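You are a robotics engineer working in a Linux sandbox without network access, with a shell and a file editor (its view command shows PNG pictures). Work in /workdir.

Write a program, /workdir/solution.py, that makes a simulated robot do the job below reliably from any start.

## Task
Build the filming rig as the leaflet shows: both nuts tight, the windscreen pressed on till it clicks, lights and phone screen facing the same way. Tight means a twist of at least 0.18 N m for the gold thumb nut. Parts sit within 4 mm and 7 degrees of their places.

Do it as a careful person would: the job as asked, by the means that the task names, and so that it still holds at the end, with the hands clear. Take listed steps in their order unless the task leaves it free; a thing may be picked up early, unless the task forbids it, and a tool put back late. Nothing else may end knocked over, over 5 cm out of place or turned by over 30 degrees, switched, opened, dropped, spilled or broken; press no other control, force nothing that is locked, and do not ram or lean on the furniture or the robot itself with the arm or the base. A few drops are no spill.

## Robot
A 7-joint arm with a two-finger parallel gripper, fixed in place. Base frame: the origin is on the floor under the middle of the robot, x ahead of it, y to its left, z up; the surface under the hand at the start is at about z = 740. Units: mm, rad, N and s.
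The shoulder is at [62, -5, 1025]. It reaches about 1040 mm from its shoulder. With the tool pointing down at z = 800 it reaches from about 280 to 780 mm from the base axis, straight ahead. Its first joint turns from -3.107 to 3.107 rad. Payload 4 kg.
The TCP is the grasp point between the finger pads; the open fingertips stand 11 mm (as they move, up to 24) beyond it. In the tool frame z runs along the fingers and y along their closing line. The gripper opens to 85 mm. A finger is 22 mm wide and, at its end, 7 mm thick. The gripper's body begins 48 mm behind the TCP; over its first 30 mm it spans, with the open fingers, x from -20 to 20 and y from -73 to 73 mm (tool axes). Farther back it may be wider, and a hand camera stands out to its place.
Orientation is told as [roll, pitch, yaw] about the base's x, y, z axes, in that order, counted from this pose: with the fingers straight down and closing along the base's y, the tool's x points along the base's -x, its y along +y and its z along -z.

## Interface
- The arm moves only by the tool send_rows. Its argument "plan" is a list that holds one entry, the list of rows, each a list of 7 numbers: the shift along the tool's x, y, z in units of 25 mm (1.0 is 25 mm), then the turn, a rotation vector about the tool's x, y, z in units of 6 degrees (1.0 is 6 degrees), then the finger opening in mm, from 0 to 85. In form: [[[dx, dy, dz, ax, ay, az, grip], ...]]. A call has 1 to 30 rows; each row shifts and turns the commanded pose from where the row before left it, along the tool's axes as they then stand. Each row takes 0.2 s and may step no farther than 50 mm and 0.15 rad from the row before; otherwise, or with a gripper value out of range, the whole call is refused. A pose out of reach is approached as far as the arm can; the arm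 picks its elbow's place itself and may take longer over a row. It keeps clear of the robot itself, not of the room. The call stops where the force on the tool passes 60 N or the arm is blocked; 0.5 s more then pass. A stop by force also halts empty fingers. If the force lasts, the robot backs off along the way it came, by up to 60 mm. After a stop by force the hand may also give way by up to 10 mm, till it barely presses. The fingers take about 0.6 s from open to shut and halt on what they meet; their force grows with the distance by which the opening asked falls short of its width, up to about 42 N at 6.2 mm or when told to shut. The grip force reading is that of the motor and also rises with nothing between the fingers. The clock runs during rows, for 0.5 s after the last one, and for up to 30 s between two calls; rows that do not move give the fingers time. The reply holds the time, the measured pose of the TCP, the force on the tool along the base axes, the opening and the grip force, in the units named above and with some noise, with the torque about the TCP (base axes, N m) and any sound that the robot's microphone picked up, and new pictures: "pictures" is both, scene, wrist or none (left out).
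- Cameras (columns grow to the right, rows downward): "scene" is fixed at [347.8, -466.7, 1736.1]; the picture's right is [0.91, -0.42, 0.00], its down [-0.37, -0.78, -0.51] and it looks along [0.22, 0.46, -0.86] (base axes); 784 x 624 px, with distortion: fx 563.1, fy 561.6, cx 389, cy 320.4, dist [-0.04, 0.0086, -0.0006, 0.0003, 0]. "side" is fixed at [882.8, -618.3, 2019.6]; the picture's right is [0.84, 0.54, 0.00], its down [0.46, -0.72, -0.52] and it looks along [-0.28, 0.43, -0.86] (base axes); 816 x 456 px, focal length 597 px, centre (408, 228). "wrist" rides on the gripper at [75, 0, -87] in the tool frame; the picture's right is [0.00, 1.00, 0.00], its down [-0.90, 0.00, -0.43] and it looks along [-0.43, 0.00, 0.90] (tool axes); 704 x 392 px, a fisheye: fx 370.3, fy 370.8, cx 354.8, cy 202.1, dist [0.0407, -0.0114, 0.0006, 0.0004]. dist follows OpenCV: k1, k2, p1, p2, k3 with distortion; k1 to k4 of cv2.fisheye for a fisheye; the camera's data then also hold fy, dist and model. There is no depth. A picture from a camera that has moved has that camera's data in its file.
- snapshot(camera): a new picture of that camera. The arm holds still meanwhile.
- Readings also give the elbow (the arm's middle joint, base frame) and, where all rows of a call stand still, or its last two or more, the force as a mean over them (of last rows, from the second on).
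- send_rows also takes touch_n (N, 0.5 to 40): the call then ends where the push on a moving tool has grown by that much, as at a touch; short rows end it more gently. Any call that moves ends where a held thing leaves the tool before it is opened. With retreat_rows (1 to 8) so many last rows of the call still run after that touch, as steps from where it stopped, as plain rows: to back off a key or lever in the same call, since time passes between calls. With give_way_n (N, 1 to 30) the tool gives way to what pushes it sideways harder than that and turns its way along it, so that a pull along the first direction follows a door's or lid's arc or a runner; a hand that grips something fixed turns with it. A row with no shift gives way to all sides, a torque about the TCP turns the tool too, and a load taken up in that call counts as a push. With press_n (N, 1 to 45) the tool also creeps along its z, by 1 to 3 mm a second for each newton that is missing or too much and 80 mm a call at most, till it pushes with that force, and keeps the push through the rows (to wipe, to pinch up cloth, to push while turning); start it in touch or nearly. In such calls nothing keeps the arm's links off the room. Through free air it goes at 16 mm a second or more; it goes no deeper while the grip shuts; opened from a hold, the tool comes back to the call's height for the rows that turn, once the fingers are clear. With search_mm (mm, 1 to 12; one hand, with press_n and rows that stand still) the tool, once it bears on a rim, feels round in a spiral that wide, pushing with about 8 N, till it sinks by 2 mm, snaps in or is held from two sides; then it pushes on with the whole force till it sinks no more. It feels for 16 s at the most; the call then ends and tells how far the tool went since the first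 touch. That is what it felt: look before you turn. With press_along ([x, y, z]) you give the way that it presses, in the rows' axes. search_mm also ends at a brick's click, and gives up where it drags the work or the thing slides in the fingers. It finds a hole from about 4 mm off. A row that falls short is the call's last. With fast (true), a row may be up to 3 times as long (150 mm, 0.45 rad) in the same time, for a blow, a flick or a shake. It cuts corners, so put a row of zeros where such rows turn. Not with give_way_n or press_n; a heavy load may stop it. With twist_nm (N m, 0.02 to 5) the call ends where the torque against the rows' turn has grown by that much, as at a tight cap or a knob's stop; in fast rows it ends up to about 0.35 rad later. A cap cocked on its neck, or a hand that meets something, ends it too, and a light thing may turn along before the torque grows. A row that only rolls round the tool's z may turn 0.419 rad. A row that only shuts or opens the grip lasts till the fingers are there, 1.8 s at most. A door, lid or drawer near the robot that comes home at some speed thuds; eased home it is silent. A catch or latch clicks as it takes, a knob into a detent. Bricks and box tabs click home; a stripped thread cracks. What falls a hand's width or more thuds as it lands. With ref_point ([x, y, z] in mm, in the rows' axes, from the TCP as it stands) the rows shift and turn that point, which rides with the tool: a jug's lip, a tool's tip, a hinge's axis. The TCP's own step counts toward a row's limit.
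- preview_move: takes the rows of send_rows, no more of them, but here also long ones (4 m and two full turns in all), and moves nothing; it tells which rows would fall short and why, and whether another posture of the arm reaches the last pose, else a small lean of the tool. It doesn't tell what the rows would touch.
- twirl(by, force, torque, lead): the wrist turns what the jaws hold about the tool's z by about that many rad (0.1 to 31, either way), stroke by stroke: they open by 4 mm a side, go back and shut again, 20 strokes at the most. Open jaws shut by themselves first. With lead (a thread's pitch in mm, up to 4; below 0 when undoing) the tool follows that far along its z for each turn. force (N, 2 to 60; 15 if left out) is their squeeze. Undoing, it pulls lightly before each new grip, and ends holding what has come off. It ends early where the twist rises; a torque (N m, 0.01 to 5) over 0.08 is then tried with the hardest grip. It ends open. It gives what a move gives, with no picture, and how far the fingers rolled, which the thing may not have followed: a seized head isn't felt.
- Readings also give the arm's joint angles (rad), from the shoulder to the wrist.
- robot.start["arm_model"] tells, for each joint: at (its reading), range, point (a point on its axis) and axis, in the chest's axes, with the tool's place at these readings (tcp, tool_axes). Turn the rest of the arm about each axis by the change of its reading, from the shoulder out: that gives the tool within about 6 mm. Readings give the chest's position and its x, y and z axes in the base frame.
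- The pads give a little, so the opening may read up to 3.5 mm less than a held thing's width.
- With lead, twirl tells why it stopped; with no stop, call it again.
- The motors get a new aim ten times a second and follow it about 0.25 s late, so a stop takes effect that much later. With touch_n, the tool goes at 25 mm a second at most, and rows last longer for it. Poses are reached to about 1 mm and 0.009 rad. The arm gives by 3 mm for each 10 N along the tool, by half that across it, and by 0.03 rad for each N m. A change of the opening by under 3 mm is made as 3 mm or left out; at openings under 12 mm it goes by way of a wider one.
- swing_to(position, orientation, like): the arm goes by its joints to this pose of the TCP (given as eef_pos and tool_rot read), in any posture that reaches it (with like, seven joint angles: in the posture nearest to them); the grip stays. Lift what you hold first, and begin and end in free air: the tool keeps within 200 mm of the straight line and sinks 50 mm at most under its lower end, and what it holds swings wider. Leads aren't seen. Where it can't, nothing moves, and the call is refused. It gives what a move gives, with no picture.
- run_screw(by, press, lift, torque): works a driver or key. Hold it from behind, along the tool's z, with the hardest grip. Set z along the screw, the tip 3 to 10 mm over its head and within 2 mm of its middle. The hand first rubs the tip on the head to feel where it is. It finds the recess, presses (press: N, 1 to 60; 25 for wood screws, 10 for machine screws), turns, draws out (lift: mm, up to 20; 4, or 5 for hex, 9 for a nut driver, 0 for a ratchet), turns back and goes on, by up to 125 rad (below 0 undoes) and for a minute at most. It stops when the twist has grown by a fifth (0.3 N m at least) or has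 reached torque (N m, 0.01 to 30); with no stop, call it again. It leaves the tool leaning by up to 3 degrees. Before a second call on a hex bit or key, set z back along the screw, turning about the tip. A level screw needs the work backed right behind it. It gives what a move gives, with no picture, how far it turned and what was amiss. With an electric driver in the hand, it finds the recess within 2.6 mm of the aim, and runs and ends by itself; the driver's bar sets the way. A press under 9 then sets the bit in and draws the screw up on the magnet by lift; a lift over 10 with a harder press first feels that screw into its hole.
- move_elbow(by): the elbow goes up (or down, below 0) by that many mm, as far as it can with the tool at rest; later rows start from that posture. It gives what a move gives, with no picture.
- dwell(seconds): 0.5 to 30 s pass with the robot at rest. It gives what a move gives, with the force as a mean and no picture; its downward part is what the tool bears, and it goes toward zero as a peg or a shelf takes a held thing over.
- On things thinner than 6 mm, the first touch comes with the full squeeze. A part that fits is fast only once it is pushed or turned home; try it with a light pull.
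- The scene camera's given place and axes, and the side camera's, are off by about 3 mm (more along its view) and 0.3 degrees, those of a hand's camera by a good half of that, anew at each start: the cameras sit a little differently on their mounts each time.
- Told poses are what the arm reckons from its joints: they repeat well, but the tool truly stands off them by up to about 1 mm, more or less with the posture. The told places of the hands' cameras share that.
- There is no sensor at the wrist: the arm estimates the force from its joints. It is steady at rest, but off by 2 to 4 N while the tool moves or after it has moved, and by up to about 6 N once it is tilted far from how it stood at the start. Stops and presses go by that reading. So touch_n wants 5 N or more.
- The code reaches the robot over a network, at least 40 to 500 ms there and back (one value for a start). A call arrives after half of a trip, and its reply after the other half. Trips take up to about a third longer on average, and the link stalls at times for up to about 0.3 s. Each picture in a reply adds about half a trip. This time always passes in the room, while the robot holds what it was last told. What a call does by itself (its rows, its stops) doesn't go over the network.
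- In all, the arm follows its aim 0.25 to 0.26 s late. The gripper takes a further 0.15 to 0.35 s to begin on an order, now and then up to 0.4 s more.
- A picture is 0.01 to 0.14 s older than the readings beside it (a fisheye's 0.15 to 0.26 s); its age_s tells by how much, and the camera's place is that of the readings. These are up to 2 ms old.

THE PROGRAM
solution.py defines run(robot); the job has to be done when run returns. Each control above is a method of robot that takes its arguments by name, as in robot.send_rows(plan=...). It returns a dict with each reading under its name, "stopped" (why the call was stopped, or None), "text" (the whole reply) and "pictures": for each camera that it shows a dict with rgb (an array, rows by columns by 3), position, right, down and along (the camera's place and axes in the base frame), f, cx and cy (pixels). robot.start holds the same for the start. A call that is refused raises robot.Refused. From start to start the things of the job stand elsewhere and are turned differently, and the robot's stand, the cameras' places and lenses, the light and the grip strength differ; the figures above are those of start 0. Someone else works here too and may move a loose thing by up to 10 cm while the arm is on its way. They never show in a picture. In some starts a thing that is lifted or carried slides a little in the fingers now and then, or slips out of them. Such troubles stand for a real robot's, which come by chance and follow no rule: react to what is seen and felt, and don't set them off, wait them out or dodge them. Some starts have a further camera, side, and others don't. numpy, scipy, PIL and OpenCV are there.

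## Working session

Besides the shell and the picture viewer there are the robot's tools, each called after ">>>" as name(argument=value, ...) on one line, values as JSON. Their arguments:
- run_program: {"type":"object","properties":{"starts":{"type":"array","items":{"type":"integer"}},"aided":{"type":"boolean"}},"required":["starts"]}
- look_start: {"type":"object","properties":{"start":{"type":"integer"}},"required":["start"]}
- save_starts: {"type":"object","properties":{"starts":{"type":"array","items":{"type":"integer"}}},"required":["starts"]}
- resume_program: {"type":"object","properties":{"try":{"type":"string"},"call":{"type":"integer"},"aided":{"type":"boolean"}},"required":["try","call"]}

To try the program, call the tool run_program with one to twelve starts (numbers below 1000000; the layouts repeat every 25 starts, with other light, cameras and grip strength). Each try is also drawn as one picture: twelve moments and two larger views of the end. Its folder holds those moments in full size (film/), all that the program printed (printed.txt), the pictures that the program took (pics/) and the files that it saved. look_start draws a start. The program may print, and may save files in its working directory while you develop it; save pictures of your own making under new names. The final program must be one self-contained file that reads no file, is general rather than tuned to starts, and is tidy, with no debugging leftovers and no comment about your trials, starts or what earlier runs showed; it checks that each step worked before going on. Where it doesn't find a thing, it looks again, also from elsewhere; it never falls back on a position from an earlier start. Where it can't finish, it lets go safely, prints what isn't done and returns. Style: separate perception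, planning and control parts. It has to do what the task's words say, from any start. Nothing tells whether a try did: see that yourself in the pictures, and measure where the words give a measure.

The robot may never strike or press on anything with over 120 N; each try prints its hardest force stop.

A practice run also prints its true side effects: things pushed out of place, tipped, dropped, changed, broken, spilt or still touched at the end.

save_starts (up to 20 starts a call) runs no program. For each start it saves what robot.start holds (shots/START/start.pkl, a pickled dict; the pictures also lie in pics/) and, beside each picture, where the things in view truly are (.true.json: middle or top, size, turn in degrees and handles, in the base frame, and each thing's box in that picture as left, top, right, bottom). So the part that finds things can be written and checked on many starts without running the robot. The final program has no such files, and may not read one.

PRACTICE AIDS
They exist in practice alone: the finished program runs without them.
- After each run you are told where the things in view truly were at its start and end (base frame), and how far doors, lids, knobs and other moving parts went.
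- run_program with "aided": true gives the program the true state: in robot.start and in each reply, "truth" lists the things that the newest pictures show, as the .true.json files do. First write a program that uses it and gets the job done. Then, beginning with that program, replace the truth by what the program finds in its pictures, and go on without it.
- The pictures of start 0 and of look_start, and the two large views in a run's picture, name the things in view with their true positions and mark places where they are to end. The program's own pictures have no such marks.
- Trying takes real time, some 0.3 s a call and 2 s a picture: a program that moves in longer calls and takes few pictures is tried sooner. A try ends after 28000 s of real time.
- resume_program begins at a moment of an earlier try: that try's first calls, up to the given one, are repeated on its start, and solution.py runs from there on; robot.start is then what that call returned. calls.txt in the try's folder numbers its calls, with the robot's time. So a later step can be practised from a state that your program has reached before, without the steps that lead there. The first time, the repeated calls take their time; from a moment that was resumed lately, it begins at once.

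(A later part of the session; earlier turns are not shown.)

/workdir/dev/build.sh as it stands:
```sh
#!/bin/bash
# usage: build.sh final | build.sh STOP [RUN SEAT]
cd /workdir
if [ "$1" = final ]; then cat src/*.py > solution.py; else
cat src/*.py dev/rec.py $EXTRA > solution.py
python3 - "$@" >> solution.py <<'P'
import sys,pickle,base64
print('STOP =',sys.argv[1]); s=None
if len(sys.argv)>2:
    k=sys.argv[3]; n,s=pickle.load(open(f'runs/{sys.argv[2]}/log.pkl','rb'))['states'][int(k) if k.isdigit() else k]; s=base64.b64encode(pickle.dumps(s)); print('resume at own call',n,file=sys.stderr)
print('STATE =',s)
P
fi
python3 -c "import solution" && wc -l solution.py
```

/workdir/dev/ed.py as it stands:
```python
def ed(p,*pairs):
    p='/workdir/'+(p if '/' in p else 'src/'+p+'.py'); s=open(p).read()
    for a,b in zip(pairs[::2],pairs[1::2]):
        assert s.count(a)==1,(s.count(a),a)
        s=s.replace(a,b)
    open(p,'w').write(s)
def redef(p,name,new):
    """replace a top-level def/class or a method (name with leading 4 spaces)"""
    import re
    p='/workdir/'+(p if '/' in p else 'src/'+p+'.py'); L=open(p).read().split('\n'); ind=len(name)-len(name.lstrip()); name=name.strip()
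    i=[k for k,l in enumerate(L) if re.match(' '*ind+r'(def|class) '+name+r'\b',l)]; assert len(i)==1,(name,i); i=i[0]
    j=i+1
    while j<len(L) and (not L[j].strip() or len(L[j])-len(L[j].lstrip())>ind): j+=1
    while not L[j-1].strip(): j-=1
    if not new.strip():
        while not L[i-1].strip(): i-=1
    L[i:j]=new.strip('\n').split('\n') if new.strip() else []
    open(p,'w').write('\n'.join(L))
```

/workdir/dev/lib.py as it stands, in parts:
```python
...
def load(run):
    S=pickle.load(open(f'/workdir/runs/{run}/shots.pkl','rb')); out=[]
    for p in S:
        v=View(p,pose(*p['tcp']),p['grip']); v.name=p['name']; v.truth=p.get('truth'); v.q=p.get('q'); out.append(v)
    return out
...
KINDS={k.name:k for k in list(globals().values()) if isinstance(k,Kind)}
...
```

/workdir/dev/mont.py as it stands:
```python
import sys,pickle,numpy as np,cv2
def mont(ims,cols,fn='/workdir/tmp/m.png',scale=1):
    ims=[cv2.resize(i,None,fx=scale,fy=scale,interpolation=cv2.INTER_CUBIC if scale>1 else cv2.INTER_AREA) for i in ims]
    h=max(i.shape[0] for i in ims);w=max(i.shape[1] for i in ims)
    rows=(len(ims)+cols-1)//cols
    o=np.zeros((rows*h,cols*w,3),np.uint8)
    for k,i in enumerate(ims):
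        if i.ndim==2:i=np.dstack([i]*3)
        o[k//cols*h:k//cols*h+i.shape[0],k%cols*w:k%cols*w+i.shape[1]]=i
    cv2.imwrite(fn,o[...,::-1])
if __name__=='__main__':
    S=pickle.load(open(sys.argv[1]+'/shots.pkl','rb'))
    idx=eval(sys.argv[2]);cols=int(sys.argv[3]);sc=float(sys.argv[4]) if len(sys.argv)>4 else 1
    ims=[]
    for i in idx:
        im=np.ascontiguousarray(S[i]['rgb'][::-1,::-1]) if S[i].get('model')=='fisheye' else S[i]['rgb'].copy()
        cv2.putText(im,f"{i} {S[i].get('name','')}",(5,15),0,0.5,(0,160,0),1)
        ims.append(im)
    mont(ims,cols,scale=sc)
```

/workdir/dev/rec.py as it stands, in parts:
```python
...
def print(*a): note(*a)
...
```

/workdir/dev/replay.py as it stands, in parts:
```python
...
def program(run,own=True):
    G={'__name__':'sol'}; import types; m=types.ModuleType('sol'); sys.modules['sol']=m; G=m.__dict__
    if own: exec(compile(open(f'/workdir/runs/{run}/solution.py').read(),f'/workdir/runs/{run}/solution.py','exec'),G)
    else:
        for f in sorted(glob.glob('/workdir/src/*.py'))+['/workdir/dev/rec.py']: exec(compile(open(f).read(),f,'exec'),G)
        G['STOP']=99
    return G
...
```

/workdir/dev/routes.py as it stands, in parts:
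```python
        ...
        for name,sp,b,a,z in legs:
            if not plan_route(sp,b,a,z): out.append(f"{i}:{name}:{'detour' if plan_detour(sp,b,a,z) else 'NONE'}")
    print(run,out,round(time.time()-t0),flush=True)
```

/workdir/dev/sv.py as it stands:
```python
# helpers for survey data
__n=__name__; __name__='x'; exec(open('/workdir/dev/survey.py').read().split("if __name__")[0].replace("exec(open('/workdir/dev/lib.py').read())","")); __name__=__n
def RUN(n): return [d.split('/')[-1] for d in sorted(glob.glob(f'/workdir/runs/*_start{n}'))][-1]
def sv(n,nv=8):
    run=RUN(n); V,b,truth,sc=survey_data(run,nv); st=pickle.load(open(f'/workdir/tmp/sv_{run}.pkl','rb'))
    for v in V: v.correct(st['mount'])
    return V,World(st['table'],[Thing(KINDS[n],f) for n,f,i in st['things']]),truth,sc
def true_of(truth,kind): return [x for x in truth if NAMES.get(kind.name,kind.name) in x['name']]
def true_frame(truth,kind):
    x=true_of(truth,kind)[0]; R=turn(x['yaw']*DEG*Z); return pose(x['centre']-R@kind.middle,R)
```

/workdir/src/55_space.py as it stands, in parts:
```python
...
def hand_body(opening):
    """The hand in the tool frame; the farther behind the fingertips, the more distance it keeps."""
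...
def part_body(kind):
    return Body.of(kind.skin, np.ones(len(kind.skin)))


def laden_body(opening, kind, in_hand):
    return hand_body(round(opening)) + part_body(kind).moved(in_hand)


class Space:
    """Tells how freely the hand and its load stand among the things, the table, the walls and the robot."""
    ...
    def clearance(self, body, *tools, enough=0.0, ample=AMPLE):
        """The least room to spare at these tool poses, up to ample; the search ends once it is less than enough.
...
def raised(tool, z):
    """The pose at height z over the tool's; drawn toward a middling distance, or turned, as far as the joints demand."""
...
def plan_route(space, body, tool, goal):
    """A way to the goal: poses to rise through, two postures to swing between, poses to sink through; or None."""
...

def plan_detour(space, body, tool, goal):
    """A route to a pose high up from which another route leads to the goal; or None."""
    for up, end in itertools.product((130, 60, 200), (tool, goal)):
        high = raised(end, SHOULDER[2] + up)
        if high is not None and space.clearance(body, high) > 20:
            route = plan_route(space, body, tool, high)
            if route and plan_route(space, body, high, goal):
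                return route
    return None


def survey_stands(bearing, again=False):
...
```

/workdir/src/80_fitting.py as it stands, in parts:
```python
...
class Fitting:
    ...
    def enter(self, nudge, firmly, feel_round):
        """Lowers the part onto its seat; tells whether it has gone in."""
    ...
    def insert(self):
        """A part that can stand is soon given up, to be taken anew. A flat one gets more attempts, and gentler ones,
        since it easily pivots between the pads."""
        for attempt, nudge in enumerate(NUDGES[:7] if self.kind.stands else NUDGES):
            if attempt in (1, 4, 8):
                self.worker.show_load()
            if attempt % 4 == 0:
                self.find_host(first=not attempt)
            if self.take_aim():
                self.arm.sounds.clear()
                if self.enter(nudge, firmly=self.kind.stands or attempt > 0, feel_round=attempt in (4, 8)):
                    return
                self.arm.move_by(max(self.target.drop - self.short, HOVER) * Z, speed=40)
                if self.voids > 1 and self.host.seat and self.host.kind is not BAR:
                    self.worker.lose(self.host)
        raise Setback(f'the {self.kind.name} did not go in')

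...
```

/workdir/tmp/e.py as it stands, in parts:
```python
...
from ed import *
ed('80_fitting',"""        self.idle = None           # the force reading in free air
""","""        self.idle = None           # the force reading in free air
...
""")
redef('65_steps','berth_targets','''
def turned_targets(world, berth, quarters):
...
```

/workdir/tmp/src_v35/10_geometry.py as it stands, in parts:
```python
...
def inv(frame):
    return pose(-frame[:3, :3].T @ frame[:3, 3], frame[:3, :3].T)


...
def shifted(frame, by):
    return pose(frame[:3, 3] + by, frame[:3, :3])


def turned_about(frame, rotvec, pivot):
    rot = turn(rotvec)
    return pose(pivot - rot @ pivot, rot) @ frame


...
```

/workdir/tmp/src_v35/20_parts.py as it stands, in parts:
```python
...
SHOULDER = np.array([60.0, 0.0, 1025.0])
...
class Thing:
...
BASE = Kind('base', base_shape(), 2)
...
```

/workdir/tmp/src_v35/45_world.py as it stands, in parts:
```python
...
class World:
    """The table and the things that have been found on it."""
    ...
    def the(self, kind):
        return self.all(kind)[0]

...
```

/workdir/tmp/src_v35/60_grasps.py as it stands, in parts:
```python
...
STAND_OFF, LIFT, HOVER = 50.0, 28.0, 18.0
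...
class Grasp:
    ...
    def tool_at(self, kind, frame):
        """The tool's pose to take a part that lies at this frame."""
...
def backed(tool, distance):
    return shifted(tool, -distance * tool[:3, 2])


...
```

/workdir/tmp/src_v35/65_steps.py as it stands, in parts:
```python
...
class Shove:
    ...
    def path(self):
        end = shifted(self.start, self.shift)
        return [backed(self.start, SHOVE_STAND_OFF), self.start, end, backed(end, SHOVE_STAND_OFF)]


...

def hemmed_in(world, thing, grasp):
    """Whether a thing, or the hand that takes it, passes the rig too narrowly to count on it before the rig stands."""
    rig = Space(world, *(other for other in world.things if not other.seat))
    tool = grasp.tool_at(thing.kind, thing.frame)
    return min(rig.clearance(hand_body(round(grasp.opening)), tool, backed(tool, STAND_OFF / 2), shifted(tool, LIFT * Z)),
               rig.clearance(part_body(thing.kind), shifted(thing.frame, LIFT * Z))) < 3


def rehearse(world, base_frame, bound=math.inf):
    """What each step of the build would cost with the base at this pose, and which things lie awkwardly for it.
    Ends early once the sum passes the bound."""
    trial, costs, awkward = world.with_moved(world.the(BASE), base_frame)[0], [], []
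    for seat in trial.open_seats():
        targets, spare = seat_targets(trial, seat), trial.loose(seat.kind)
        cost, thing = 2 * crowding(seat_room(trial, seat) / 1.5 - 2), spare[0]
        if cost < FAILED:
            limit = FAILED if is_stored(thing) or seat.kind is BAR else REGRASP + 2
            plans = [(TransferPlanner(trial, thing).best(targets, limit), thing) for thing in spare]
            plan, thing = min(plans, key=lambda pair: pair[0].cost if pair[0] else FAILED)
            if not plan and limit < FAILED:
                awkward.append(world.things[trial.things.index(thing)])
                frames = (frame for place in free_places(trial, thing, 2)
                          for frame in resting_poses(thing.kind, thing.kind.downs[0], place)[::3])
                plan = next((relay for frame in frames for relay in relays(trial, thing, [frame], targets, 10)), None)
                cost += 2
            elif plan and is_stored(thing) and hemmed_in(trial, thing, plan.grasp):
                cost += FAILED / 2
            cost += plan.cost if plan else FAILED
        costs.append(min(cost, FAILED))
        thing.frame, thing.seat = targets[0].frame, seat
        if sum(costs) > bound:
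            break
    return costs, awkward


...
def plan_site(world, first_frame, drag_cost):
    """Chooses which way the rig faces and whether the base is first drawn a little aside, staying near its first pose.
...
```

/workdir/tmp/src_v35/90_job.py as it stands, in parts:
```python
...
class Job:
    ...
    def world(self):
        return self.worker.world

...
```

```bash
cd /workdir && export OMP_NUM_THREADS=1 OPENBLAS_NUM_THREADS=1 && python3 - <<'P'
import sys; sys.path.insert(0,'dev')
from ed import *
redef('55_space','plan_detour','''
def plan_detour(space, body, tool, goal):
    """A route to a pose high up, over or beside one of the ends, from which another route leads to the goal; or None."""
    for aside, up, end in itertools.product((0, 0.4, -0.4), (130, 60), (tool, goal)):
        high = raised(turned_about(end, aside * Z, SHOULDER), SHOULDER[2] + up)
        if high is not None and space.clearance(body, high) > 20:
            route = plan_route(space, body, tool, high)
            if route and plan_route(space, body, high, goal):
                return route
    return None
''')
redef('65_steps','hemmed_in','''
def hemmed_in(world, thing, transfer):
    """Whether a thing, or the hand that takes it, passes the rig too narrowly to count on it before the rig stands,
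    or has no plain route to its seat."""
    rig, grasp, target = Space(world, *(other for other in world.things if not other.seat)), transfer.grasp, transfer.target
    tool = grasp.tool_at(thing.kind, thing.frame)
    lifted, hover = shifted(tool, LIFT * Z), shifted(target.frame @ grasp.hand, target.drop * Z)
    room = min(rig.clearance(hand_body(round(grasp.opening)), tool, backed(tool, STAND_OFF / 2), lifted),
               rig.clearance(part_body(thing.kind), shifted(thing.frame, LIFT * Z)))
    return room < 3 or not plan_route(rig, laden_body(grasp.width, thing.kind, inv(grasp.hand)), lifted, hover)
''')
ed('65_steps','hemmed_in(trial, thing, plan.grasp)','hemmed_in(trial, thing, plan)')
ed('80_fitting','''                if self.enter(nudge, firmly=self.kind.stands or attempt > 0, feel_round=attempt in (4, 8)):
''','''                feel_round = attempt in ((4, 8) if self.seat.panel else (1, 4, 8))
                if self.enter(nudge, self.kind.stands or attempt > 0, feel_round):
''')
P
cat dev/sall.sh; ls dev; sed -n 1,40p dev/site.py 2>/dev/null
```

```text
#!/bin/bash
cd /workdir; export OMP_NUM_THREADS=1 OPENBLAS_NUM_THREADS=1
python3 dev/survey.py $1 $(cd runs; ls -d 019_*) > tmp/s1.txt 2>&1 &
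python3 dev/survey.py $1 $(cd runs; ls -d 020_*) > tmp/s2.txt 2>&1; wait; cat tmp/s1.txt tmp/s2.txt | grep -v 's    | low $'
audit.py
base.py
batt.py
brief.sh
build.sh
calls.py
cmdpose.py
crop.py
crops.py
det.py
drop.py
drop2.py
drop3.py
drops.py
e1.py
e2.py
e3.py
e4.py
e5.py
e6.py
e7.py
ed.py
entries.py
flat.py
flatok.py
heldset.py
heldshow.py
heldtest.py
kin.py
lib.py
loads_old.py
loadset.py
lostfilter.py
models.py
mont.py
moves.py
mp.py
near.py
nutcheck.py
pics.py
plan.py
reach.py
rec.py
replay.py
routes.py
sall.sh
shown.py
showtest.py
slips.py
story.sh
survey.py
sv.py
touches.py
under.py
wall.sh
worlds.py
x1.py
x2.py
x3.py
```

```bash
cd /workdir && export OMP_NUM_THREADS=1 OPENBLAS_NUM_THREADS=1 && cat dev/wall.sh; cat dev/worlds.py | head -40; cat dev/plan.py | head -40
```

```text
#!/bin/bash
cd /workdir; export OMP_NUM_THREADS=1 OPENBLAS_NUM_THREADS=1
python3 dev/worlds.py $(seq 100 111) > tmp/w1.txt 2>&1 &  python3 dev/worlds.py $(seq 112 123) > tmp/w2.txt 2>&1; wait; cat tmp/w1.txt tmp/w2.txt
# planning on the surveyed worlds
exec(open('/workdir/dev/lib.py').read()); exec(open('/workdir/dev/sv.py').read())
def world_of(n):
    st=pickle.load(open(glob.glob(f'/workdir/tmp/sv_*_start{n}.pkl')[0],'rb')); return World(st['table'],[Thing(KINDS[n],f) for n,f,i in st['things']])
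if __name__=='__main__':
    for s in map(int,sys.argv[1:]):
        W=world_of(s);b=W.the(BASE);t0=time.time()
        facing,drag,awk=plan_site(W,b.frame,3);t1=time.time()
        b.frame=F=(drag.base_at(b.frame) if drag else b.frame)@facing;c=rehearse(W,F)[0];out=''
        for t in awk:
            out+=' | '+t.kind.name
            for _ in range(3):
                x=plan_transfer(W,t);out+=' %.1f'%x.cost if x else ' NONE'
                if not x: break
                t.frame=x.target.frame
                if tilt_of(t.frame)<.7: break
        print(s,'%4.0f'%(math.atan2(-F[1,1],-F[0,1])/DEG),' '.join('%.0f'%x if x<99 else 'XX' for x in c),'%.0f+%.0fs'%(t1-t0,time.time()-t1),drag and (drag.side,round(drag.angle/DEG),drag.slide) or '',out,flush=True)
# plan views of worlds
def plan_view(W,extra=(),s=.42):
    im=np.full((int(950*s),int(1400*s),3),255,np.uint8); px=lambda p:np.c_[(850-p[:,1])*s,(1100-p[:,0])*s].astype(np.int32)
    cv2.polylines(im,[cv2.convexHull(px(apply(W.table,TABLE.skin)))],True,(0,0,0))
    for t,col in [(t,None) for t in W.things]+[(t,(255,0,0)) for t in extra]:
        P=apply(t.frame,t.kind.skin); cv2.polylines(im,[cv2.convexHull(px(P))],True,col or ((0,0,255) if P[:,2].max()>800 else (0,130,0)))
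        if not col and 'block' not in t.kind.name: cv2.putText(im,t.kind.name.replace('microphone ','').replace('phone ','').replace('light ','').replace('thumb ','')[:4],tuple(px(t.middle[None])[0]-(12,-3)),0,.35,(0,0,0))
    return im
```

```bash
cd /workdir && export OMP_NUM_THREADS=1 OPENBLAS_NUM_THREADS=1 && head -5 dev/lib.py | cut -c1-200; time dev/wall.sh | cut -c1-150 | tee tmp/wall_new.txt
cat > tmp/site273.py <<'P'
import sys,time; sys.path.insert(0,'/workdir/dev')
from replay import *
G=program('',own=False); globals().update({k:v for k,v in G.items() if k not in('run','print')})
s=pickle.load(open('/workdir/runs/045_start273/log.pkl','rb'))['states'][0][1]
w=World(s['table'],[Thing(KINDS[n],f) for n,f,k in s['things']]); t=time.time()
r=plan_site(w,w.the(BASE).frame,3); print(r[0][0,0],r[1],[x.kind.name for x in r[2]],time.time()-t)
P
python3 tmp/site273.py
```

```text
import glob,pickle,sys,inspect,json,time
sys.path.insert(0,'/workdir/dev')
from mont import mont
for f in sorted(glob.glob('/workdir/src/*.py')): exec(compile(open(f).read(),f,'exec'))
np.set_printoptions(precision=2,suppress=True,linewidth=170)
100   95 1 0 0 0 1 3 0 0 0 1 0 0 0 4+1s  
101   -1 0 2 0 0 6 6 0 0 0 1 3 0 0 11+4s (1, 10, 0)  | microphone mount 9.3 | fill light 9.4 5.5
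102 -156 0 1 0 0 0 6 0 0 1 0 0 0 0 16+3s (-1, 17, 0)  | fill light 5.8
103  -87 0 0 0 0 1 6 0 1 0 1 4 0 1 3+4s   | fill light 11.7 6.6
104  170 0 0 0 0 5 6 0 2 1 0 0 0 1 16+4s (1, -10, 0)  | fill light 10.3 6.5
105  -81 1 0 0 0 0 6 0 0 0 0 0 0 0 12+4s (1, -10, 0)  | fill light 9.1 5.5
106  123 2 0 0 2 1 6 0 0 0 0 0 0 1 4+4s   | fill light 11.4 5.6
107  136 0 0 0 6 1 6 1 0 0 0 0 0 6 8+6s   | thumb nut 4.0 | fill light 9.2 5.7 | windscreen 3.5
108  -96 0 0 0 0 0 6 0 1 0 0 0 0 0 3+2s   | fill light 8.2
109  177 0 0 0 0 0 6 0 0 0 0 0 0 0 3+4s   | fill light 9.5 5.8
110  -60 0 0 0 0 0 6 0 1 0 0 0 0 0 3+4s   | fill light 9.7 6.0
111  -24 0 2 0 6 4 6 1 0 0 1 0 0 0 18+4s (-1, -24, 0)  | thumb nut 3.6 | fill light 9.4 5.8
112   -3 1 0 0 0 0 4 1 0 0 1 0 1 1 8+2s (-1, -10, 0) 
113  -15 0 0 0 0 1 6 0 0 0 1 0 0 6 8+3s   | fill light 6.1 | windscreen 3.5
114  -77 0 0 0 0 2 6 0 0 0 1 0 0 0 3+3s   | fill light 9.5 5.8
115  170 1 0 0 6 7 6 0 0 0 0 0 0 0 16+3s (1, -10, 0)  | thumb nut 3.5 | microphone mount 3.5 | fill light 5.3
116  -57 0 0 0 0 0 6 3 1 0 0 0 1 0 6+2s (-1, -10, 0)  | fill light 7.8
117  -27 1 2 0 0 1 6 0 0 0 0 0 0 0 4+2s   | fill light NONE
118  -35 0 0 0 0 0 6 0 1 0 1 1 0 0 3+2s   | fill light NONE
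119 -154 1 0 0 6 1 6 0 0 0 1 0 0 0 4+3s   | thumb nut 3.6 | fill light 9.0 5.3
120 -109 0 0 0 0 1 6 0 0 0 0 0 0 0 3+2s   | fill light 5.8
121   89 0 0 0 0 0 2 1 0 0 0 0 0 0 2+1s  
122  -41 0 1 0 0 0 6 0 1 0 1 0 0 2 19+3s (1, -10, 0)  | fill light 8.9 5.2
123 -151 6 0 0 6 2 1 0 0 0 0 0 0 0 42+3s (1, 10, 0)  | battery 6.2 | thumb nut 3.6
1.0 Drag(side=1, angle=0.17453292519943295, slide=0) [] 34.44848155975342
real	2m28.899s
user	4m49.985s
sys	0m0.570s
```

```bash
cd /workdir && export OMP_NUM_THREADS=1 OPENBLAS_NUM_THREADS=1 && rm -rf tmp/src_v36 && cp -r src tmp/src_v36 && dev/build.sh 99
```

```text
3262 solution.py
```

>>> run_program(starts=[276,277,278,279,280,282,284,285,286,287,298,308])

```text
start 276: the simulator could not run this start; take another

start 277: the simulator could not run this start; take another

start 278: the simulator could not run this start; take another

start 279: the simulator could not run this start; take another

start 280: the simulator could not run this start; take another

start 282: the simulator could not run this start; take another

start 284: the simulator could not run this start; take another

start 285: the simulator could not run this start; take another

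start 286: the simulator could not run this start; take another

start 287: the simulator could not run this start; take another

start 298: the simulator could not run this start; take another

start 308: the simulator could not run this start; take another
```

```bash
cd /workdir; df -h /workdir /tmp | cat; free -m; du -sh runs tmp shots 2>/dev/null; ls runs | tail -5; ls -la runs/049* 2>/dev/null | head; ps -eo pid,etime,pcpu,rss,args --sort=-rss | head -6 | cut -c1-150; python3 -c "import solution; print('imports', callable(solution.run))"; tail -2 solution.py | cut -c1-60
```

```text
Filesystem      Size  Used Avail Use% Mounted on
/dev/vda        252G  4.6G   77G   6% /
/dev/vda        252G  4.6G   77G   6% /
               total        used        free      shared  buff/cache   available
Mem:            3984         331        3704          13         145        3653
Swap:              0           0           0
2.6G	runs
500M	tmp
122M	shots
049_start285
049_start286
049_start287
049_start298
049_start308
runs/049_start276:
total 188
drwxr-xr-x   4 agent agent   4096 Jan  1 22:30 .
drwxr-xr-x 213 agent agent  12288 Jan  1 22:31 ..
drwxr-xr-x   2 agent agent   4096 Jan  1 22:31 .link
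drwxr-xr-x   2 agent agent   4096 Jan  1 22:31 pics
-rw-r--r--   1 agent agent      0 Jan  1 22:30 printed.txt
-rw-r--r--   1 agent agent 166651 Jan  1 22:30 solution.py

runs/049_start277:
  PID     ELAPSED %CPU   RSS COMMAND
    1    08:15:17  0.4 13776 /process_api --firecracker-init --addr 0.0.0.0:2024 --max-ws-buffer-size 32768 --block-local-connections --log-vsock-port
11008       00:00  0.0  3960 ps -eo pid,etime,pcpu,rss,args --sort=-rss
11010       00:00  0.0  3344 cut -c1-150
11009       00:00  0.0  3184 head -6
imports True
STOP = 99
STATE = None
```

>>> run_program(starts=[323,333])

```text
start 323: the program ran to its end; ended at 1329 s after 486 calls; force stops 0; side effects: none; picture: runs/050_start323/film.png
truly, at the start (base frame, mm): filming rig base middle [498.0, 313.0, 786.0], turned -71.0 degrees; white battery pack middle [761.0, 596.0, 752.0], turned 60.0 degrees; pink rig bar middle [695.0, 314.0, 748.0], turned -94.0 degrees; stand ring light middle [653.0, -217.0, 827.0], turned -172.0 degrees; blue phone cradle middle [451.0, -209.0, 773.0], turned 178.0 degrees; grey fill light middle [667.0, -37.0, 780.0], turned -46.0 degrees; red microphone mount middle [369.0, -125.0, 760.0], turned -72.0 degrees; black pop shield middle [615.0, 51.0, 806.0], turned -172.0 degrees; purple phone middle [530.0, 597.0, 814.0], turned -25.0 degrees; yellow light filter middle [500.0, 534.0, 780.0], turned -25.0 degrees; silver pencil microphone middle [480.0, 492.0, 797.0], turned -25.0 degrees; gold thumb nut middle [578.0, 116.0, 747.0], turned -33.0 degrees; gold thumb nut middle [536.0, -138.0, 747.0], turned 162.0 degrees; orange windscreen middle [404.0, 671.0, 760.0], turned -163.0 degrees; slotted block middle [504.0, 542.0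, 752.0], turned 65.0 degrees
truly, at the end (base frame, mm): filming rig base middle [482.0, 308.0, 786.0], turned -60.0 degrees; white battery pack middle [482.0, 308.0, 766.0], turned 120.0 degrees; pink rig bar middle [481.0, 308.0, 814.0], turned -60.0 degrees; stand ring light middle [393.0, 463.0, 887.0], turned -60.0 degrees; blue phone cradle middle [481.0, 308.0, 840.0], turned -60.0 degrees; grey fill light middle [569.0, 153.0, 847.0], turned -60.0 degrees; red microphone mount middle [526.0, 197.0, 837.0], turned -61.0 degrees; black pop shield middle [505.0, 185.0, 894.0], turned 119.0 degrees; purple phone middle [481.0, 307.0, 912.0], turned -60.0 degrees; yellow light filter middle [564.0, 150.0, 876.0], turned -60.0 degrees; silver pencil microphone middle [540.0, 205.0, 889.0], turned -32.0 degrees; gold thumb nut middle [516.0, 247.0, 829.0], turned -75.0 degrees; gold thumb nut middle [447.0, 369.0, 829.0], turned 155.0 degrees; orange windscreen middle [540.0, 205.0, 936.0], turned -165.0 degrees; filming rig leaflet middle [862.0, 132.0, 873.0], turned -92.0 degrees; slotted block middle [504.0, 542.0, 752.0], turned 65.0 degrees
[486] The rig is built.

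start 333: the program ran to its end; ended at 1691 s after 531 calls; force stops 0; side effects: none; picture: runs/050_start333/film.png
truly, at the start (base frame, mm): filming rig base middle [438.0, 49.0, 786.0], turned -6.0 degrees; white battery pack middle [562.0, 185.0, 752.0], turned 163.0 degrees; pink rig bar middle [665.0, 85.0, 748.0], turned -90.0 degrees; stand ring light middle [558.0, -391.0, 827.0], turned 174.0 degrees; blue phone cradle middle [743.0, -226.0, 773.0], turned 114.0 degrees; grey fill light middle [603.0, -11.0, 751.0], turned 176.0 degrees; red microphone mount middle [657.0, -186.0, 760.0], turned 9.0 degrees; black pop shield middle [585.0, -122.0, 806.0], turned 174.0 degrees; purple phone middle [538.0, 504.0, 814.0], turned 6.0 degrees; yellow light filter middle [545.0, 435.0, 780.0], turned 6.0 degrees; silver pencil microphone middle [549.0, 389.0, 797.0], turned 6.0 degrees; gold thumb nut middle [578.0, 280.0, 747.0], turned 96.0 degrees; gold thumb nut middle [455.0, -217.0, 747.0], turned -174.0 degrees; orange windscreen middle [333.0, 233.0, 760.0], turned 158.0 degrees; slotted block middle [544.0, 444.0, 752.0], turned 96.0 degrees
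truly, at the end (base frame, mm): filming rig base middle [437.0, 49.0, 786.0], turned -6.0 degrees; white battery pack middle [438.0, 49.0, 766.0], turned 174.0 degrees; pink rig bar middle [437.0, 49.0, 814.0], turned 174.0 degrees; stand ring light middle [260.0, 67.0, 887.0], turned -6.0 degrees; blue phone cradle middle [437.0, 49.0, 840.0], turned 174.0 degrees; grey fill light middle [614.0, 30.0, 847.0], turned -6.0 degrees; red microphone mount middle [553.0, 21.0, 837.0], turned -6.0 degrees; black pop shield middle [550.0, -3.0, 894.0], turned 174.0 degrees; purple phone middle [437.0, 49.0, 912.0], turned -6.0 degrees; yellow light filter middle [613.0, 24.0, 876.0], turned 174.0 degrees; silver pencil microphone middle [554.0, 37.0, 889.0], turned -6.0 degrees; gold thumb nut middle [368.0, 56.0, 829.0], turned 75.0 degrees; gold thumb nut middle [507.0, 42.0, 829.0], turned 166.0 degrees; orange windscreen middle [554.0, 37.0, 936.0], turned -148.0 degrees; peg block middle [571.0, -257.0, 751.0], turned -96.0 degrees
[531] The rig is built.
```

```bash
cd /workdir; diff -r tmp/src_v36 src && echo same; tail -2 solution.py | cut -c1-40; for r in runs/050_*; do echo $r; grep "Setback\|SOUND" $r/notes.txt | head; done
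```

```text
same
STOP = 99
STATE = None
runs/050_start323
[148] Setback: the fingers missed the thumb nut.
[470] SOUND snap
runs/050_start333
[36] SOUND thud
[37] Setback: the fill light slipped out of the fingers.
[254] SOUND thud
[255] Setback: the ring light slipped out of the fingers.
[377] SOUND thud
[378] Setback: the light filter slipped out of the fingers.
[399] SOUND thud
[400] Setback: the light filter slipped out of the fingers.
[515] SOUND snap
```

>>> run_program(starts=[301,302,303,304,305,306,307])

```text
start 301: the program ran to its end; ended at 1376 s after 502 calls; force stops 0; side effects: none; picture: runs/051_start301/film.png
truly, at the start (base frame, mm): filming rig base middle [562.0, 214.0, 786.0], turned 79.0 degrees; white battery pack middle [346.0, 356.0, 752.0], turned 6.0 degrees; pink rig bar middle [704.0, 389.0, 748.0], turned 88.0 degrees; stand ring light middle [634.0, -232.0, 827.0], turned 169.0 degrees; blue phone cradle middle [412.0, 29.0, 773.0], turned 23.0 degrees; grey fill light middle [396.0, -76.0, 751.0], turned -84.0 degrees; red microphone mount middle [570.0, -196.0, 760.0], turned 84.0 degrees; black pop shield middle [684.0, 34.0, 806.0], turned 169.0 degrees; purple phone middle [617.0, 526.0, 814.0], turned -16.0 degrees; yellow light filter middle [598.0, 459.0, 780.0], turned -16.0 degrees; silver pencil microphone middle [585.0, 414.0, 797.0], turned -16.0 degrees; gold thumb nut middle [470.0, -238.0, 747.0], turned 151.0 degrees; gold thumb nut middle [447.0, 92.0, 747.0], turned 158.0 degrees; orange windscreen middle [475.0, 368.0, 760.0], turned -14.0 degrees; peg block middle [659.0, -99.0, 751.0], turned -101.0 degrees
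truly, at the end (base frame, mm): filming rig base middle [562.0, 214.0, 786.0], turned 97.0 degrees; white battery pack middle [562.0, 215.0, 766.0], turned 97.0 degrees; pink rig bar middle [562.0, 215.0, 814.0], turned 97.0 degrees; stand ring light middle [583.0, 38.0, 887.0], turned 97.0 degrees; blue phone cradle middle [562.0, 215.0, 840.0], turned 97.0 degrees; grey fill light middle [541.0, 392.0, 847.0], turned 96.0 degrees; red microphone mount middle [563.0, 334.0, 837.0], turned 97.0 degrees; black pop shield middle [587.0, 337.0, 894.0], turned -83.0 degrees; purple phone middle [561.0, 214.0, 912.0], turned 97.0 degrees; yellow light filter middle [547.0, 392.0, 876.0], turned 96.0 degrees; silver pencil microphone middle [547.0, 331.0, 889.0], turned -18.0 degrees; gold thumb nut middle [553.0, 284.0, 829.0], turned 142.0 degrees; gold thumb nut middle [571.0, 145.0, 829.0], turned 149.0 degrees; orange windscreen middle [547.0, 331.0, 936.0], turned -3.0 degrees; filming rig leaflet middle [862.0, 19.0, 873.0], turned -90.0 degrees; peg block middle [659.0, -99.0, 751.0], turned -101.0 degrees
[502] The rig is built.

start 302: the program ran to its end; ended at 1230 s after 425 calls; force stops 0; side effects: none; picture: runs/051_start302/film.png
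truly, at the start (base frame, mm): filming rig base middle [560.0, 144.0, 786.0], turned -83.0 degrees; white battery pack middle [407.0, 218.0, 752.0], turned -14.0 degrees; pink rig bar middle [700.0, 116.0, 748.0], turned -94.0 degrees; stand ring light middle [597.0, -315.0, 827.0], turned -180.0 degrees; blue phone cradle middle [515.0, -98.0, 773.0], turned 137.0 degrees; grey fill light middle [433.0, -22.0, 751.0], turned -158.0 degrees; red microphone mount middle [714.0, -150.0, 760.0], turned -19.0 degrees; black pop shield middle [597.0, -45.0, 806.0], turned -180.0 degrees; purple phone middle [584.0, 441.0, 814.0], turned -4.0 degrees; yellow light filter middle [580.0, 372.0, 780.0], turned -4.0 degrees; silver pencil microphone middle [576.0, 326.0, 797.0], turned -4.0 degrees; gold thumb nut middle [438.0, -127.0, 747.0], turned 117.0 degrees; gold thumb nut middle [429.0, 98.0, 747.0], turned -155.0 degrees; orange windscreen middle [576.0, 503.0, 760.0], turned -78.0 degrees; slotted block middle [580.0, 381.0, 752.0], turned 86.0 degrees
truly, at the end (base frame, mm): filming rig base middle [587.0, 147.0, 786.0], turned -67.0 degrees; white battery pack middle [588.0, 147.0, 766.0], turned -67.0 degrees; pink rig bar middle [587.0, 146.0, 814.0], turned -67.0 degrees; stand ring light middle [517.0, 310.0, 887.0], turned -67.0 degrees; blue phone cradle middle [587.0, 147.0, 840.0], turned 113.0 degrees; grey fill light middle [658.0, -17.0, 847.0], turned -67.0 degrees; red microphone mount middle [620.0, 32.0, 837.0], turned -67.0 degrees; black pop shield middle [597.0, 22.0, 895.0], turned 113.0 degrees; purple phone middle [586.0, 147.0, 912.0], turned -67.0 degrees; yellow light filter middle [652.0, -20.0, 876.0], turned -67.0 degrees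; silver pencil microphone middle [634.0, 38.0, 889.0], turned 82.0 degrees; gold thumb nut middle [615.0, 83.0, 829.0], turned 99.0 degrees; gold thumb nut middle [560.0, 211.0, 829.0], turned -173.0 degrees; orange windscreen middle [634.0, 38.0, 936.0], turned -88.0 degrees; filming rig leaflet middle [870.0, 255.0, 873.0], turned -89.0 degrees; peg block middle [597.0, -180.0, 751.0], turned -90.0 degrees
[425] The rig is built.

start 303: the program ran to its end; ended at 1355 s after 435 calls; force stops 0; side effects: none; picture: runs/051_start303/film.png
truly, at the start (base frame, mm): filming rig base middle [501.0, 262.0, 786.0], turned -177.0 degrees; white battery pack middle [502.0, 403.0, 752.0], turned -175.0 degrees; pink rig bar middle [667.0, 197.0, 748.0], turned -88.0 degrees; stand ring light middle [590.0, -211.0, 827.0], turned 180.0 degrees; blue phone cradle middle [358.0, -21.0, 773.0], turned 93.0 degrees; grey fill light middle [466.0, -254.0, 771.0], turned 64.0 degrees; red microphone mount middle [685.0, -76.0, 760.0], turned 163.0 degrees; black pop shield middle [590.0, 59.0, 806.0], turned 180.0 degrees; purple phone middle [627.0, 590.0, 814.0], turned -31.0 degrees; yellow light filter middle [592.0, 529.0, 780.0], turned -31.0 degrees; silver pencil microphone middle [568.0, 490.0, 797.0], turned -31.0 degrees; gold thumb nut middle [568.0, 165.0, 747.0], turned 135.0 degrees; gold thumb nut middle [474.0, -79.0, 747.0], turned 69.0 degrees; orange windscreen middle [495.0, 729.0, 760.0], turned 140.0 degrees
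truly, at the end (base frame, mm): filming rig base middle [501.0, 262.0, 786.0], turned -177.0 degrees; white battery pack middle [501.0, 262.0, 766.0], turned -177.0 degrees; pink rig bar middle [501.0, 263.0, 814.0], turned -177.0 degrees; stand ring light middle [323.0, 254.0, 887.0], turned 3.0 degrees; blue phone cradle middle [502.0, 263.0, 840.0], turned -177.0 degrees; grey fill light middle [679.0, 271.0, 847.0], turned 3.0 degrees; red microphone mount middle [620.0, 253.0, 837.0], turned 3.0 degrees; black pop shield middle [621.0, 228.0, 894.0], turned -177.0 degrees; purple phone middle [502.0, 263.0, 912.0], turned 3.0 degrees; yellow light filter middle [679.0, 265.0, 876.0], turned 3.0 degrees; silver pencil microphone middle [619.0, 268.0, 889.0], turned -28.0 degrees; gold thumb nut middle [571.0, 266.0, 829.0], turned 120.0 degrees; gold thumb nut middle [431.0, 259.0, 829.0], turned 52.0 degrees; orange windscreen middle [619.0, 268.0, 936.0], turned 169.0 degrees; peg block middle [590.0, -76.0, 751.0], turned -90.0 degrees; filming rig leaflet middle [845.0, 341.0, 873.0], turned -95.0 degrees
[435] The rig is built.

start 304: the program ran to its end; ended at 1690 s after 628 calls; force stops 0; side effects: none; picture: runs/051_start304/film.png
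truly, at the start (base frame, mm): filming rig base middle [612.0, 135.0, 786.0], turned -90.0 degrees; white battery pack middle [484.0, 469.0, 752.0], turned 13.0 degrees; pink rig bar middle [467.0, 195.0, 748.0], turned -104.0 degrees; stand ring light middle [626.0, -345.0, 827.0], turned 176.0 degrees; blue phone cradle middle [487.0, -205.0, 773.0], turned -109.0 degrees; grey fill light middle [727.0, -140.0, 751.0], turned 30.0 degrees; red microphone mount middle [776.0, 46.0, 760.0], turned 143.0 degrees; black pop shield middle [645.0, -76.0, 806.0], turned 176.0 degrees; purple phone middle [591.0, 457.0, 814.0], turned 25.0 degrees; yellow light filter middle [620.0, 393.0, 780.0], turned 25.0 degrees; silver pencil microphone middle [639.0, 351.0, 797.0], turned 25.0 degrees; gold thumb nut middle [472.0, -45.0, 747.0], turned 150.0 degrees; gold thumb nut middle [707.0, 112.0, 747.0], turned 33.0 degrees; orange windscreen middle [830.0, 364.0, 760.0], turned 74.0 degrees; slotted block middle [616.0, 401.0, 752.0], turned 115.0 degrees
truly, at the end (base frame, mm): filming rig base middle [611.0, 141.0, 786.0], turned -70.0 degrees; white battery pack middle [611.0, 141.0, 766.0], turned -70.0 degrees; pink rig bar middle [611.0, 141.0, 814.0], turned -70.0 degrees; stand ring light middle [550.0, 308.0, 887.0], turned -70.0 degrees; blue phone cradle middle [611.0, 140.0, 840.0], turned -70.0 degrees; grey fill light middle [672.0, -27.0, 847.0], turned -70.0 degrees; red microphone mount middle [637.0, 24.0, 837.0], turned -70.0 degrees; black pop shield middle [614.0, 16.0, 894.0], turned 110.0 degrees; purple phone middle [610.0, 141.0, 912.0], turned -70.0 degrees; yellow light filter middle [666.0, -29.0, 876.0], turned -70.0 degrees; silver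 pencil microphone middle [651.0, 30.0, 889.0], turned 20.0 degrees; gold thumb nut middle [587.0, 207.0, 829.0], turned 131.0 degrees; gold thumb nut middle [635.0, 75.0, 829.0], turned 18.0 degrees; orange windscreen middle [651.0, 30.0, 936.0], turned 65.0 degrees; filming rig leaflet middle [925.0, 69.0, 873.0], turned -86.0 degrees; peg block middle [635.0, -210.0, 751.0], turned -94.0 degrees
[628] The rig is built.

start 305: the program ran to its end; ended at 1333 s after 423 calls; force stops 0; side effects: none; picture: runs/051_start305/film.png
truly, at the start (base frame, mm): filming rig base middle [391.0, 215.0, 786.0], turned -161.0 degrees; white battery pack middle [683.0, 405.0, 752.0], turned -75.0 degrees; pink rig bar middle [658.0, 102.0, 748.0], turned -94.0 degrees; stand ring light middle [597.0, -415.0, 827.0], turned 180.0 degrees; blue phone cradle middle [340.0, -39.0, 773.0], turned 70.0 degrees; grey fill light middle [442.0, -429.0, 751.0], turned 134.0 degrees; red microphone mount middle [665.0, -252.0, 760.0], turned -8.0 degrees; black pop shield middle [597.0, -145.0, 806.0], turned 180.0 degrees; purple phone middle [574.0, 393.0, 814.0], turned -8.0 degrees; yellow light filter middle [564.0, 324.0, 780.0], turned -8.0 degrees; silver pencil microphone middle [558.0, 278.0, 797.0], turned -8.0 degrees; gold thumb nut middle [458.0, 63.0, 747.0], turned 67.0 degrees; gold thumb nut middle [463.0, -20.0, 747.0], turned -6.0 degrees; orange windscreen middle [413.0, 353.0, 760.0], turned -30.0 degrees; peg block middle [597.0, -280.0, 751.0], turned -90.0 degrees
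truly, at the end (base frame, mm): filming rig base middle [396.0, 200.0, 786.0], turned -170.0 degrees; white battery pack middle [396.0, 200.0, 766.0], turned 10.0 degrees; pink rig bar middle [396.0, 200.0, 814.0], turned -170.0 degrees; stand ring light middle [221.0, 168.0, 887.0], turned 11.0 degrees; blue phone cradle middle [396.0, 200.0, 840.0], turned 10.0 degrees; grey fill light middle [572.0, 231.0, 847.0], turned 10.0 degrees; red microphone mount middle [515.0, 206.0, 837.0], turned 10.0 degrees; black pop shield middle [519.0, 182.0, 894.0], turned -170.0 degrees; purple phone middle [397.0, 201.0, 912.0], turned 10.0 degrees; yellow light filter middle [573.0, 226.0, 876.0], turned 10.0 degrees; silver pencil microphone middle [512.0, 221.0, 889.0], turned -19.0 degrees; gold thumb nut middle [465.0, 212.0, 829.0], turned -37.0 degrees; gold thumb nut middle [327.0, 188.0, 829.0], turned -7.0 degrees; orange windscreen middle [512.0, 221.0, 936.0], turned -21.0 degrees; slotted block middle [566.0, 333.0, 752.0], turned 82.0 degrees
[423] The rig is built.

start 306: the program ran to its end; ended at 1413 s after 430 calls; force stops 0; side effects: none; picture: runs/051_start306/film.png
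truly, at the start (base frame, mm): filming rig base middle [576.0, 184.0, 786.0], turned -147.0 degrees; white battery pack middle [742.0, 461.0, 752.0], turned 56.0 degrees; pink rig bar middle [758.0, 155.0, 748.0], turned 90.0 degrees; stand ring light middle [662.0, -348.0, 827.0], turned -179.0 degrees; blue phone cradle middle [572.0, -283.0, 773.0], turned 29.0 degrees; grey fill light middle [598.0, 9.0, 751.0], turned 2.0 degrees; red microphone mount middle [736.0, -147.0, 760.0], turned 15.0 degrees; black pop shield middle [660.0, -78.0, 806.0], turned -179.0 degrees; purple phone middle [545.0, 480.0, 814.0], turned 27.0 degrees; yellow light filter middle [576.0, 417.0, 780.0], turned 27.0 degrees; silver pencil microphone middle [597.0, 376.0, 797.0], turned 27.0 degrees; gold thumb nut middle [553.0, -8.0, 747.0], turned 112.0 degrees; gold thumb nut middle [441.0, -3.0, 747.0], turned 3.0 degrees; orange windscreen middle [648.0, 580.0, 760.0], turned -54.0 degrees; slotted block middle [572.0, 425.0, 752.0], turned 117.0 degrees
truly, at the end (base frame, mm): filming rig base middle [576.0, 185.0, 786.0], turned -147.0 degrees; white battery pack middle [576.0, 185.0, 766.0], turned -147.0 degrees; pink rig bar middle [575.0, 185.0, 814.0], turned -147.0 degrees; stand ring light middle [725.0, 282.0, 887.0], turned -147.0 degrees; blue phone cradle middle [576.0, 185.0, 840.0], turned 33.0 degrees; grey fill light middle [426.0, 89.0, 847.0], turned -147.0 degrees; red microphone mount middle [468.0, 134.0, 837.0], turned -147.0 degrees; black pop shield middle [455.0, 154.0, 894.0], turned -147.0 degrees; purple phone middle [576.0, 186.0, 912.0], turned -147.0 degrees; yellow light filter middle [423.0, 94.0, 876.0], turned 33.0 degrees; silver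 pencil microphone middle [477.0, 121.0, 889.0], turned 32.0 degrees; gold thumb nut middle [517.0, 147.0, 829.0], turned 103.0 degrees; gold thumb nut middle [635.0, 223.0, 829.0], turned -15.0 degrees; orange windscreen middle [477.0, 121.0, 936.0], turned -24.0 degrees; filming rig leaflet middle [933.0, 193.0, 873.0], turned -87.0 degrees; slotted block middle [572.0, 425.0, 752.0], turned 117.0 degrees
[430] The rig is built.

start 307: the program ran to its end; ended at 1261 s after 480 calls; force stops 0; side effects: none; picture: runs/051_start307/film.png
truly, at the start (base frame, mm): filming rig base middle [477.0, 158.0, 786.0], turned -135.0 degrees; white battery pack middle [370.0, 357.0, 752.0], turned 100.0 degrees; pink rig bar middle [682.0, 370.0, 748.0], turned -86.0 degrees; stand ring light middle [581.0, -325.0, 827.0], turned 177.0 degrees; blue phone cradle middle [812.0, -234.0, 773.0], turned -156.0 degrees; grey fill light middle [700.0, -66.0, 751.0], turned -101.0 degrees; red microphone mount middle [374.0, -94.0, 760.0], turned -148.0 degrees; black pop shield middle [596.0, -56.0, 806.0], turned 177.0 degrees; purple phone middle [559.0, 487.0, 814.0], turned 1.0 degrees; yellow light filter middle [561.0, 417.0, 780.0], turned 1.0 degrees; silver pencil microphone middle [562.0, 371.0, 797.0], turned 1.0 degrees; gold thumb nut middle [838.0, -121.0, 747.0], turned -66.0 degrees; gold thumb nut middle [430.0, -2.0, 747.0], turned -22.0 degrees; orange windscreen middle [589.0, 308.0, 760.0], turned 94.0 degrees; peg block middle [589.0, -190.0, 751.0], turned -93.0 degrees
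truly, at the end (base frame, mm): filming rig base middle [478.0, 158.0, 786.0], turned -135.0 degrees; white battery pack middle [478.0, 158.0, 766.0], turned 45.0 degrees; pink rig bar middle [477.0, 158.0, 814.0], turned 45.0 degrees; stand ring light middle [602.0, 285.0, 887.0], turned -134.0 degrees; blue phone cradle middle [477.0, 158.0, 840.0], turned -134.0 degrees; grey fill light middle [352.0, 32.0, 847.0], turned -134.0 degrees; red microphone mount middle [383.0, 85.0, 837.0], turned -135.0 degrees; black pop shield middle [366.0, 102.0, 894.0], turned -135.0 degrees; purple phone middle [477.0, 158.0, 912.0], turned -134.0 degrees; yellow light filter middle [348.0, 36.0, 876.0], turned 46.0 degrees; silver pencil microphone middle [394.0, 74.0, 889.0], turned 11.0 degrees; gold thumb nut middle [428.0, 108.0, 829.0], turned -62.0 degrees; gold thumb nut middle [527.0, 208.0, 829.0], turned -19.0 degrees; orange windscreen middle [394.0, 74.0, 936.0], turned 78.0 degrees; filming rig leaflet middle [841.0, 247.0, 873.0], turned -93.0 degrees; peg block middle [589.0, -190.0, 751.0], turned -93.0 degrees
[480] The rig is built.
```

```bash
cd /workdir; ls; cat dev/build.sh; grep Setback runs/051_*/notes.txt | cut -c1-220; wc -l src/*
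```

```text
__pycache__
dev
pics
runs
shots
shown.pkl
solution.py
src
start0
tmp
#!/bin/bash
# usage: build.sh final | build.sh STOP [RUN SEAT]
cd /workdir
if [ "$1" = final ]; then cat src/*.py > solution.py; else
cat src/*.py dev/rec.py $EXTRA > solution.py
python3 - "$@" >> solution.py <<'P'
import sys,pickle,base64
print('STOP =',sys.argv[1]); s=None
if len(sys.argv)>2:
    k=sys.argv[3]; n,s=pickle.load(open(f'runs/{sys.argv[2]}/log.pkl','rb'))['states'][int(k) if k.isdigit() else k]; s=base64.b64encode(pickle.dumps(s)); print('resume at own call',n,file=sys.stderr)
print('STATE =',s)
P
fi
python3 -c "import solution" && wc -l solution.py
runs/051_start304/notes.txt:[477] Setback: the pop shield slipped out of the fingers.
runs/051_start304/notes.txt:[493] Setback: the fingers missed the pop shield.
runs/051_start304/notes.txt:[555] Setback: the pop shield slipped out of the fingers.
    13 src/00_head.py
   277 src/10_geometry.py
   283 src/20_parts.py
   270 src/30_camera.py
   242 src/40_finding.py
   177 src/45_world.py
    86 src/47_closeup.py
   162 src/48_load.py
    62 src/50_kinematics.py
   214 src/55_space.py
   193 src/60_grasps.py
   319 src/65_steps.py
   129 src/70_arm.py
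   364 src/75_worker.py
   231 src/80_fitting.py
   139 src/90_job.py
  3161 total
```

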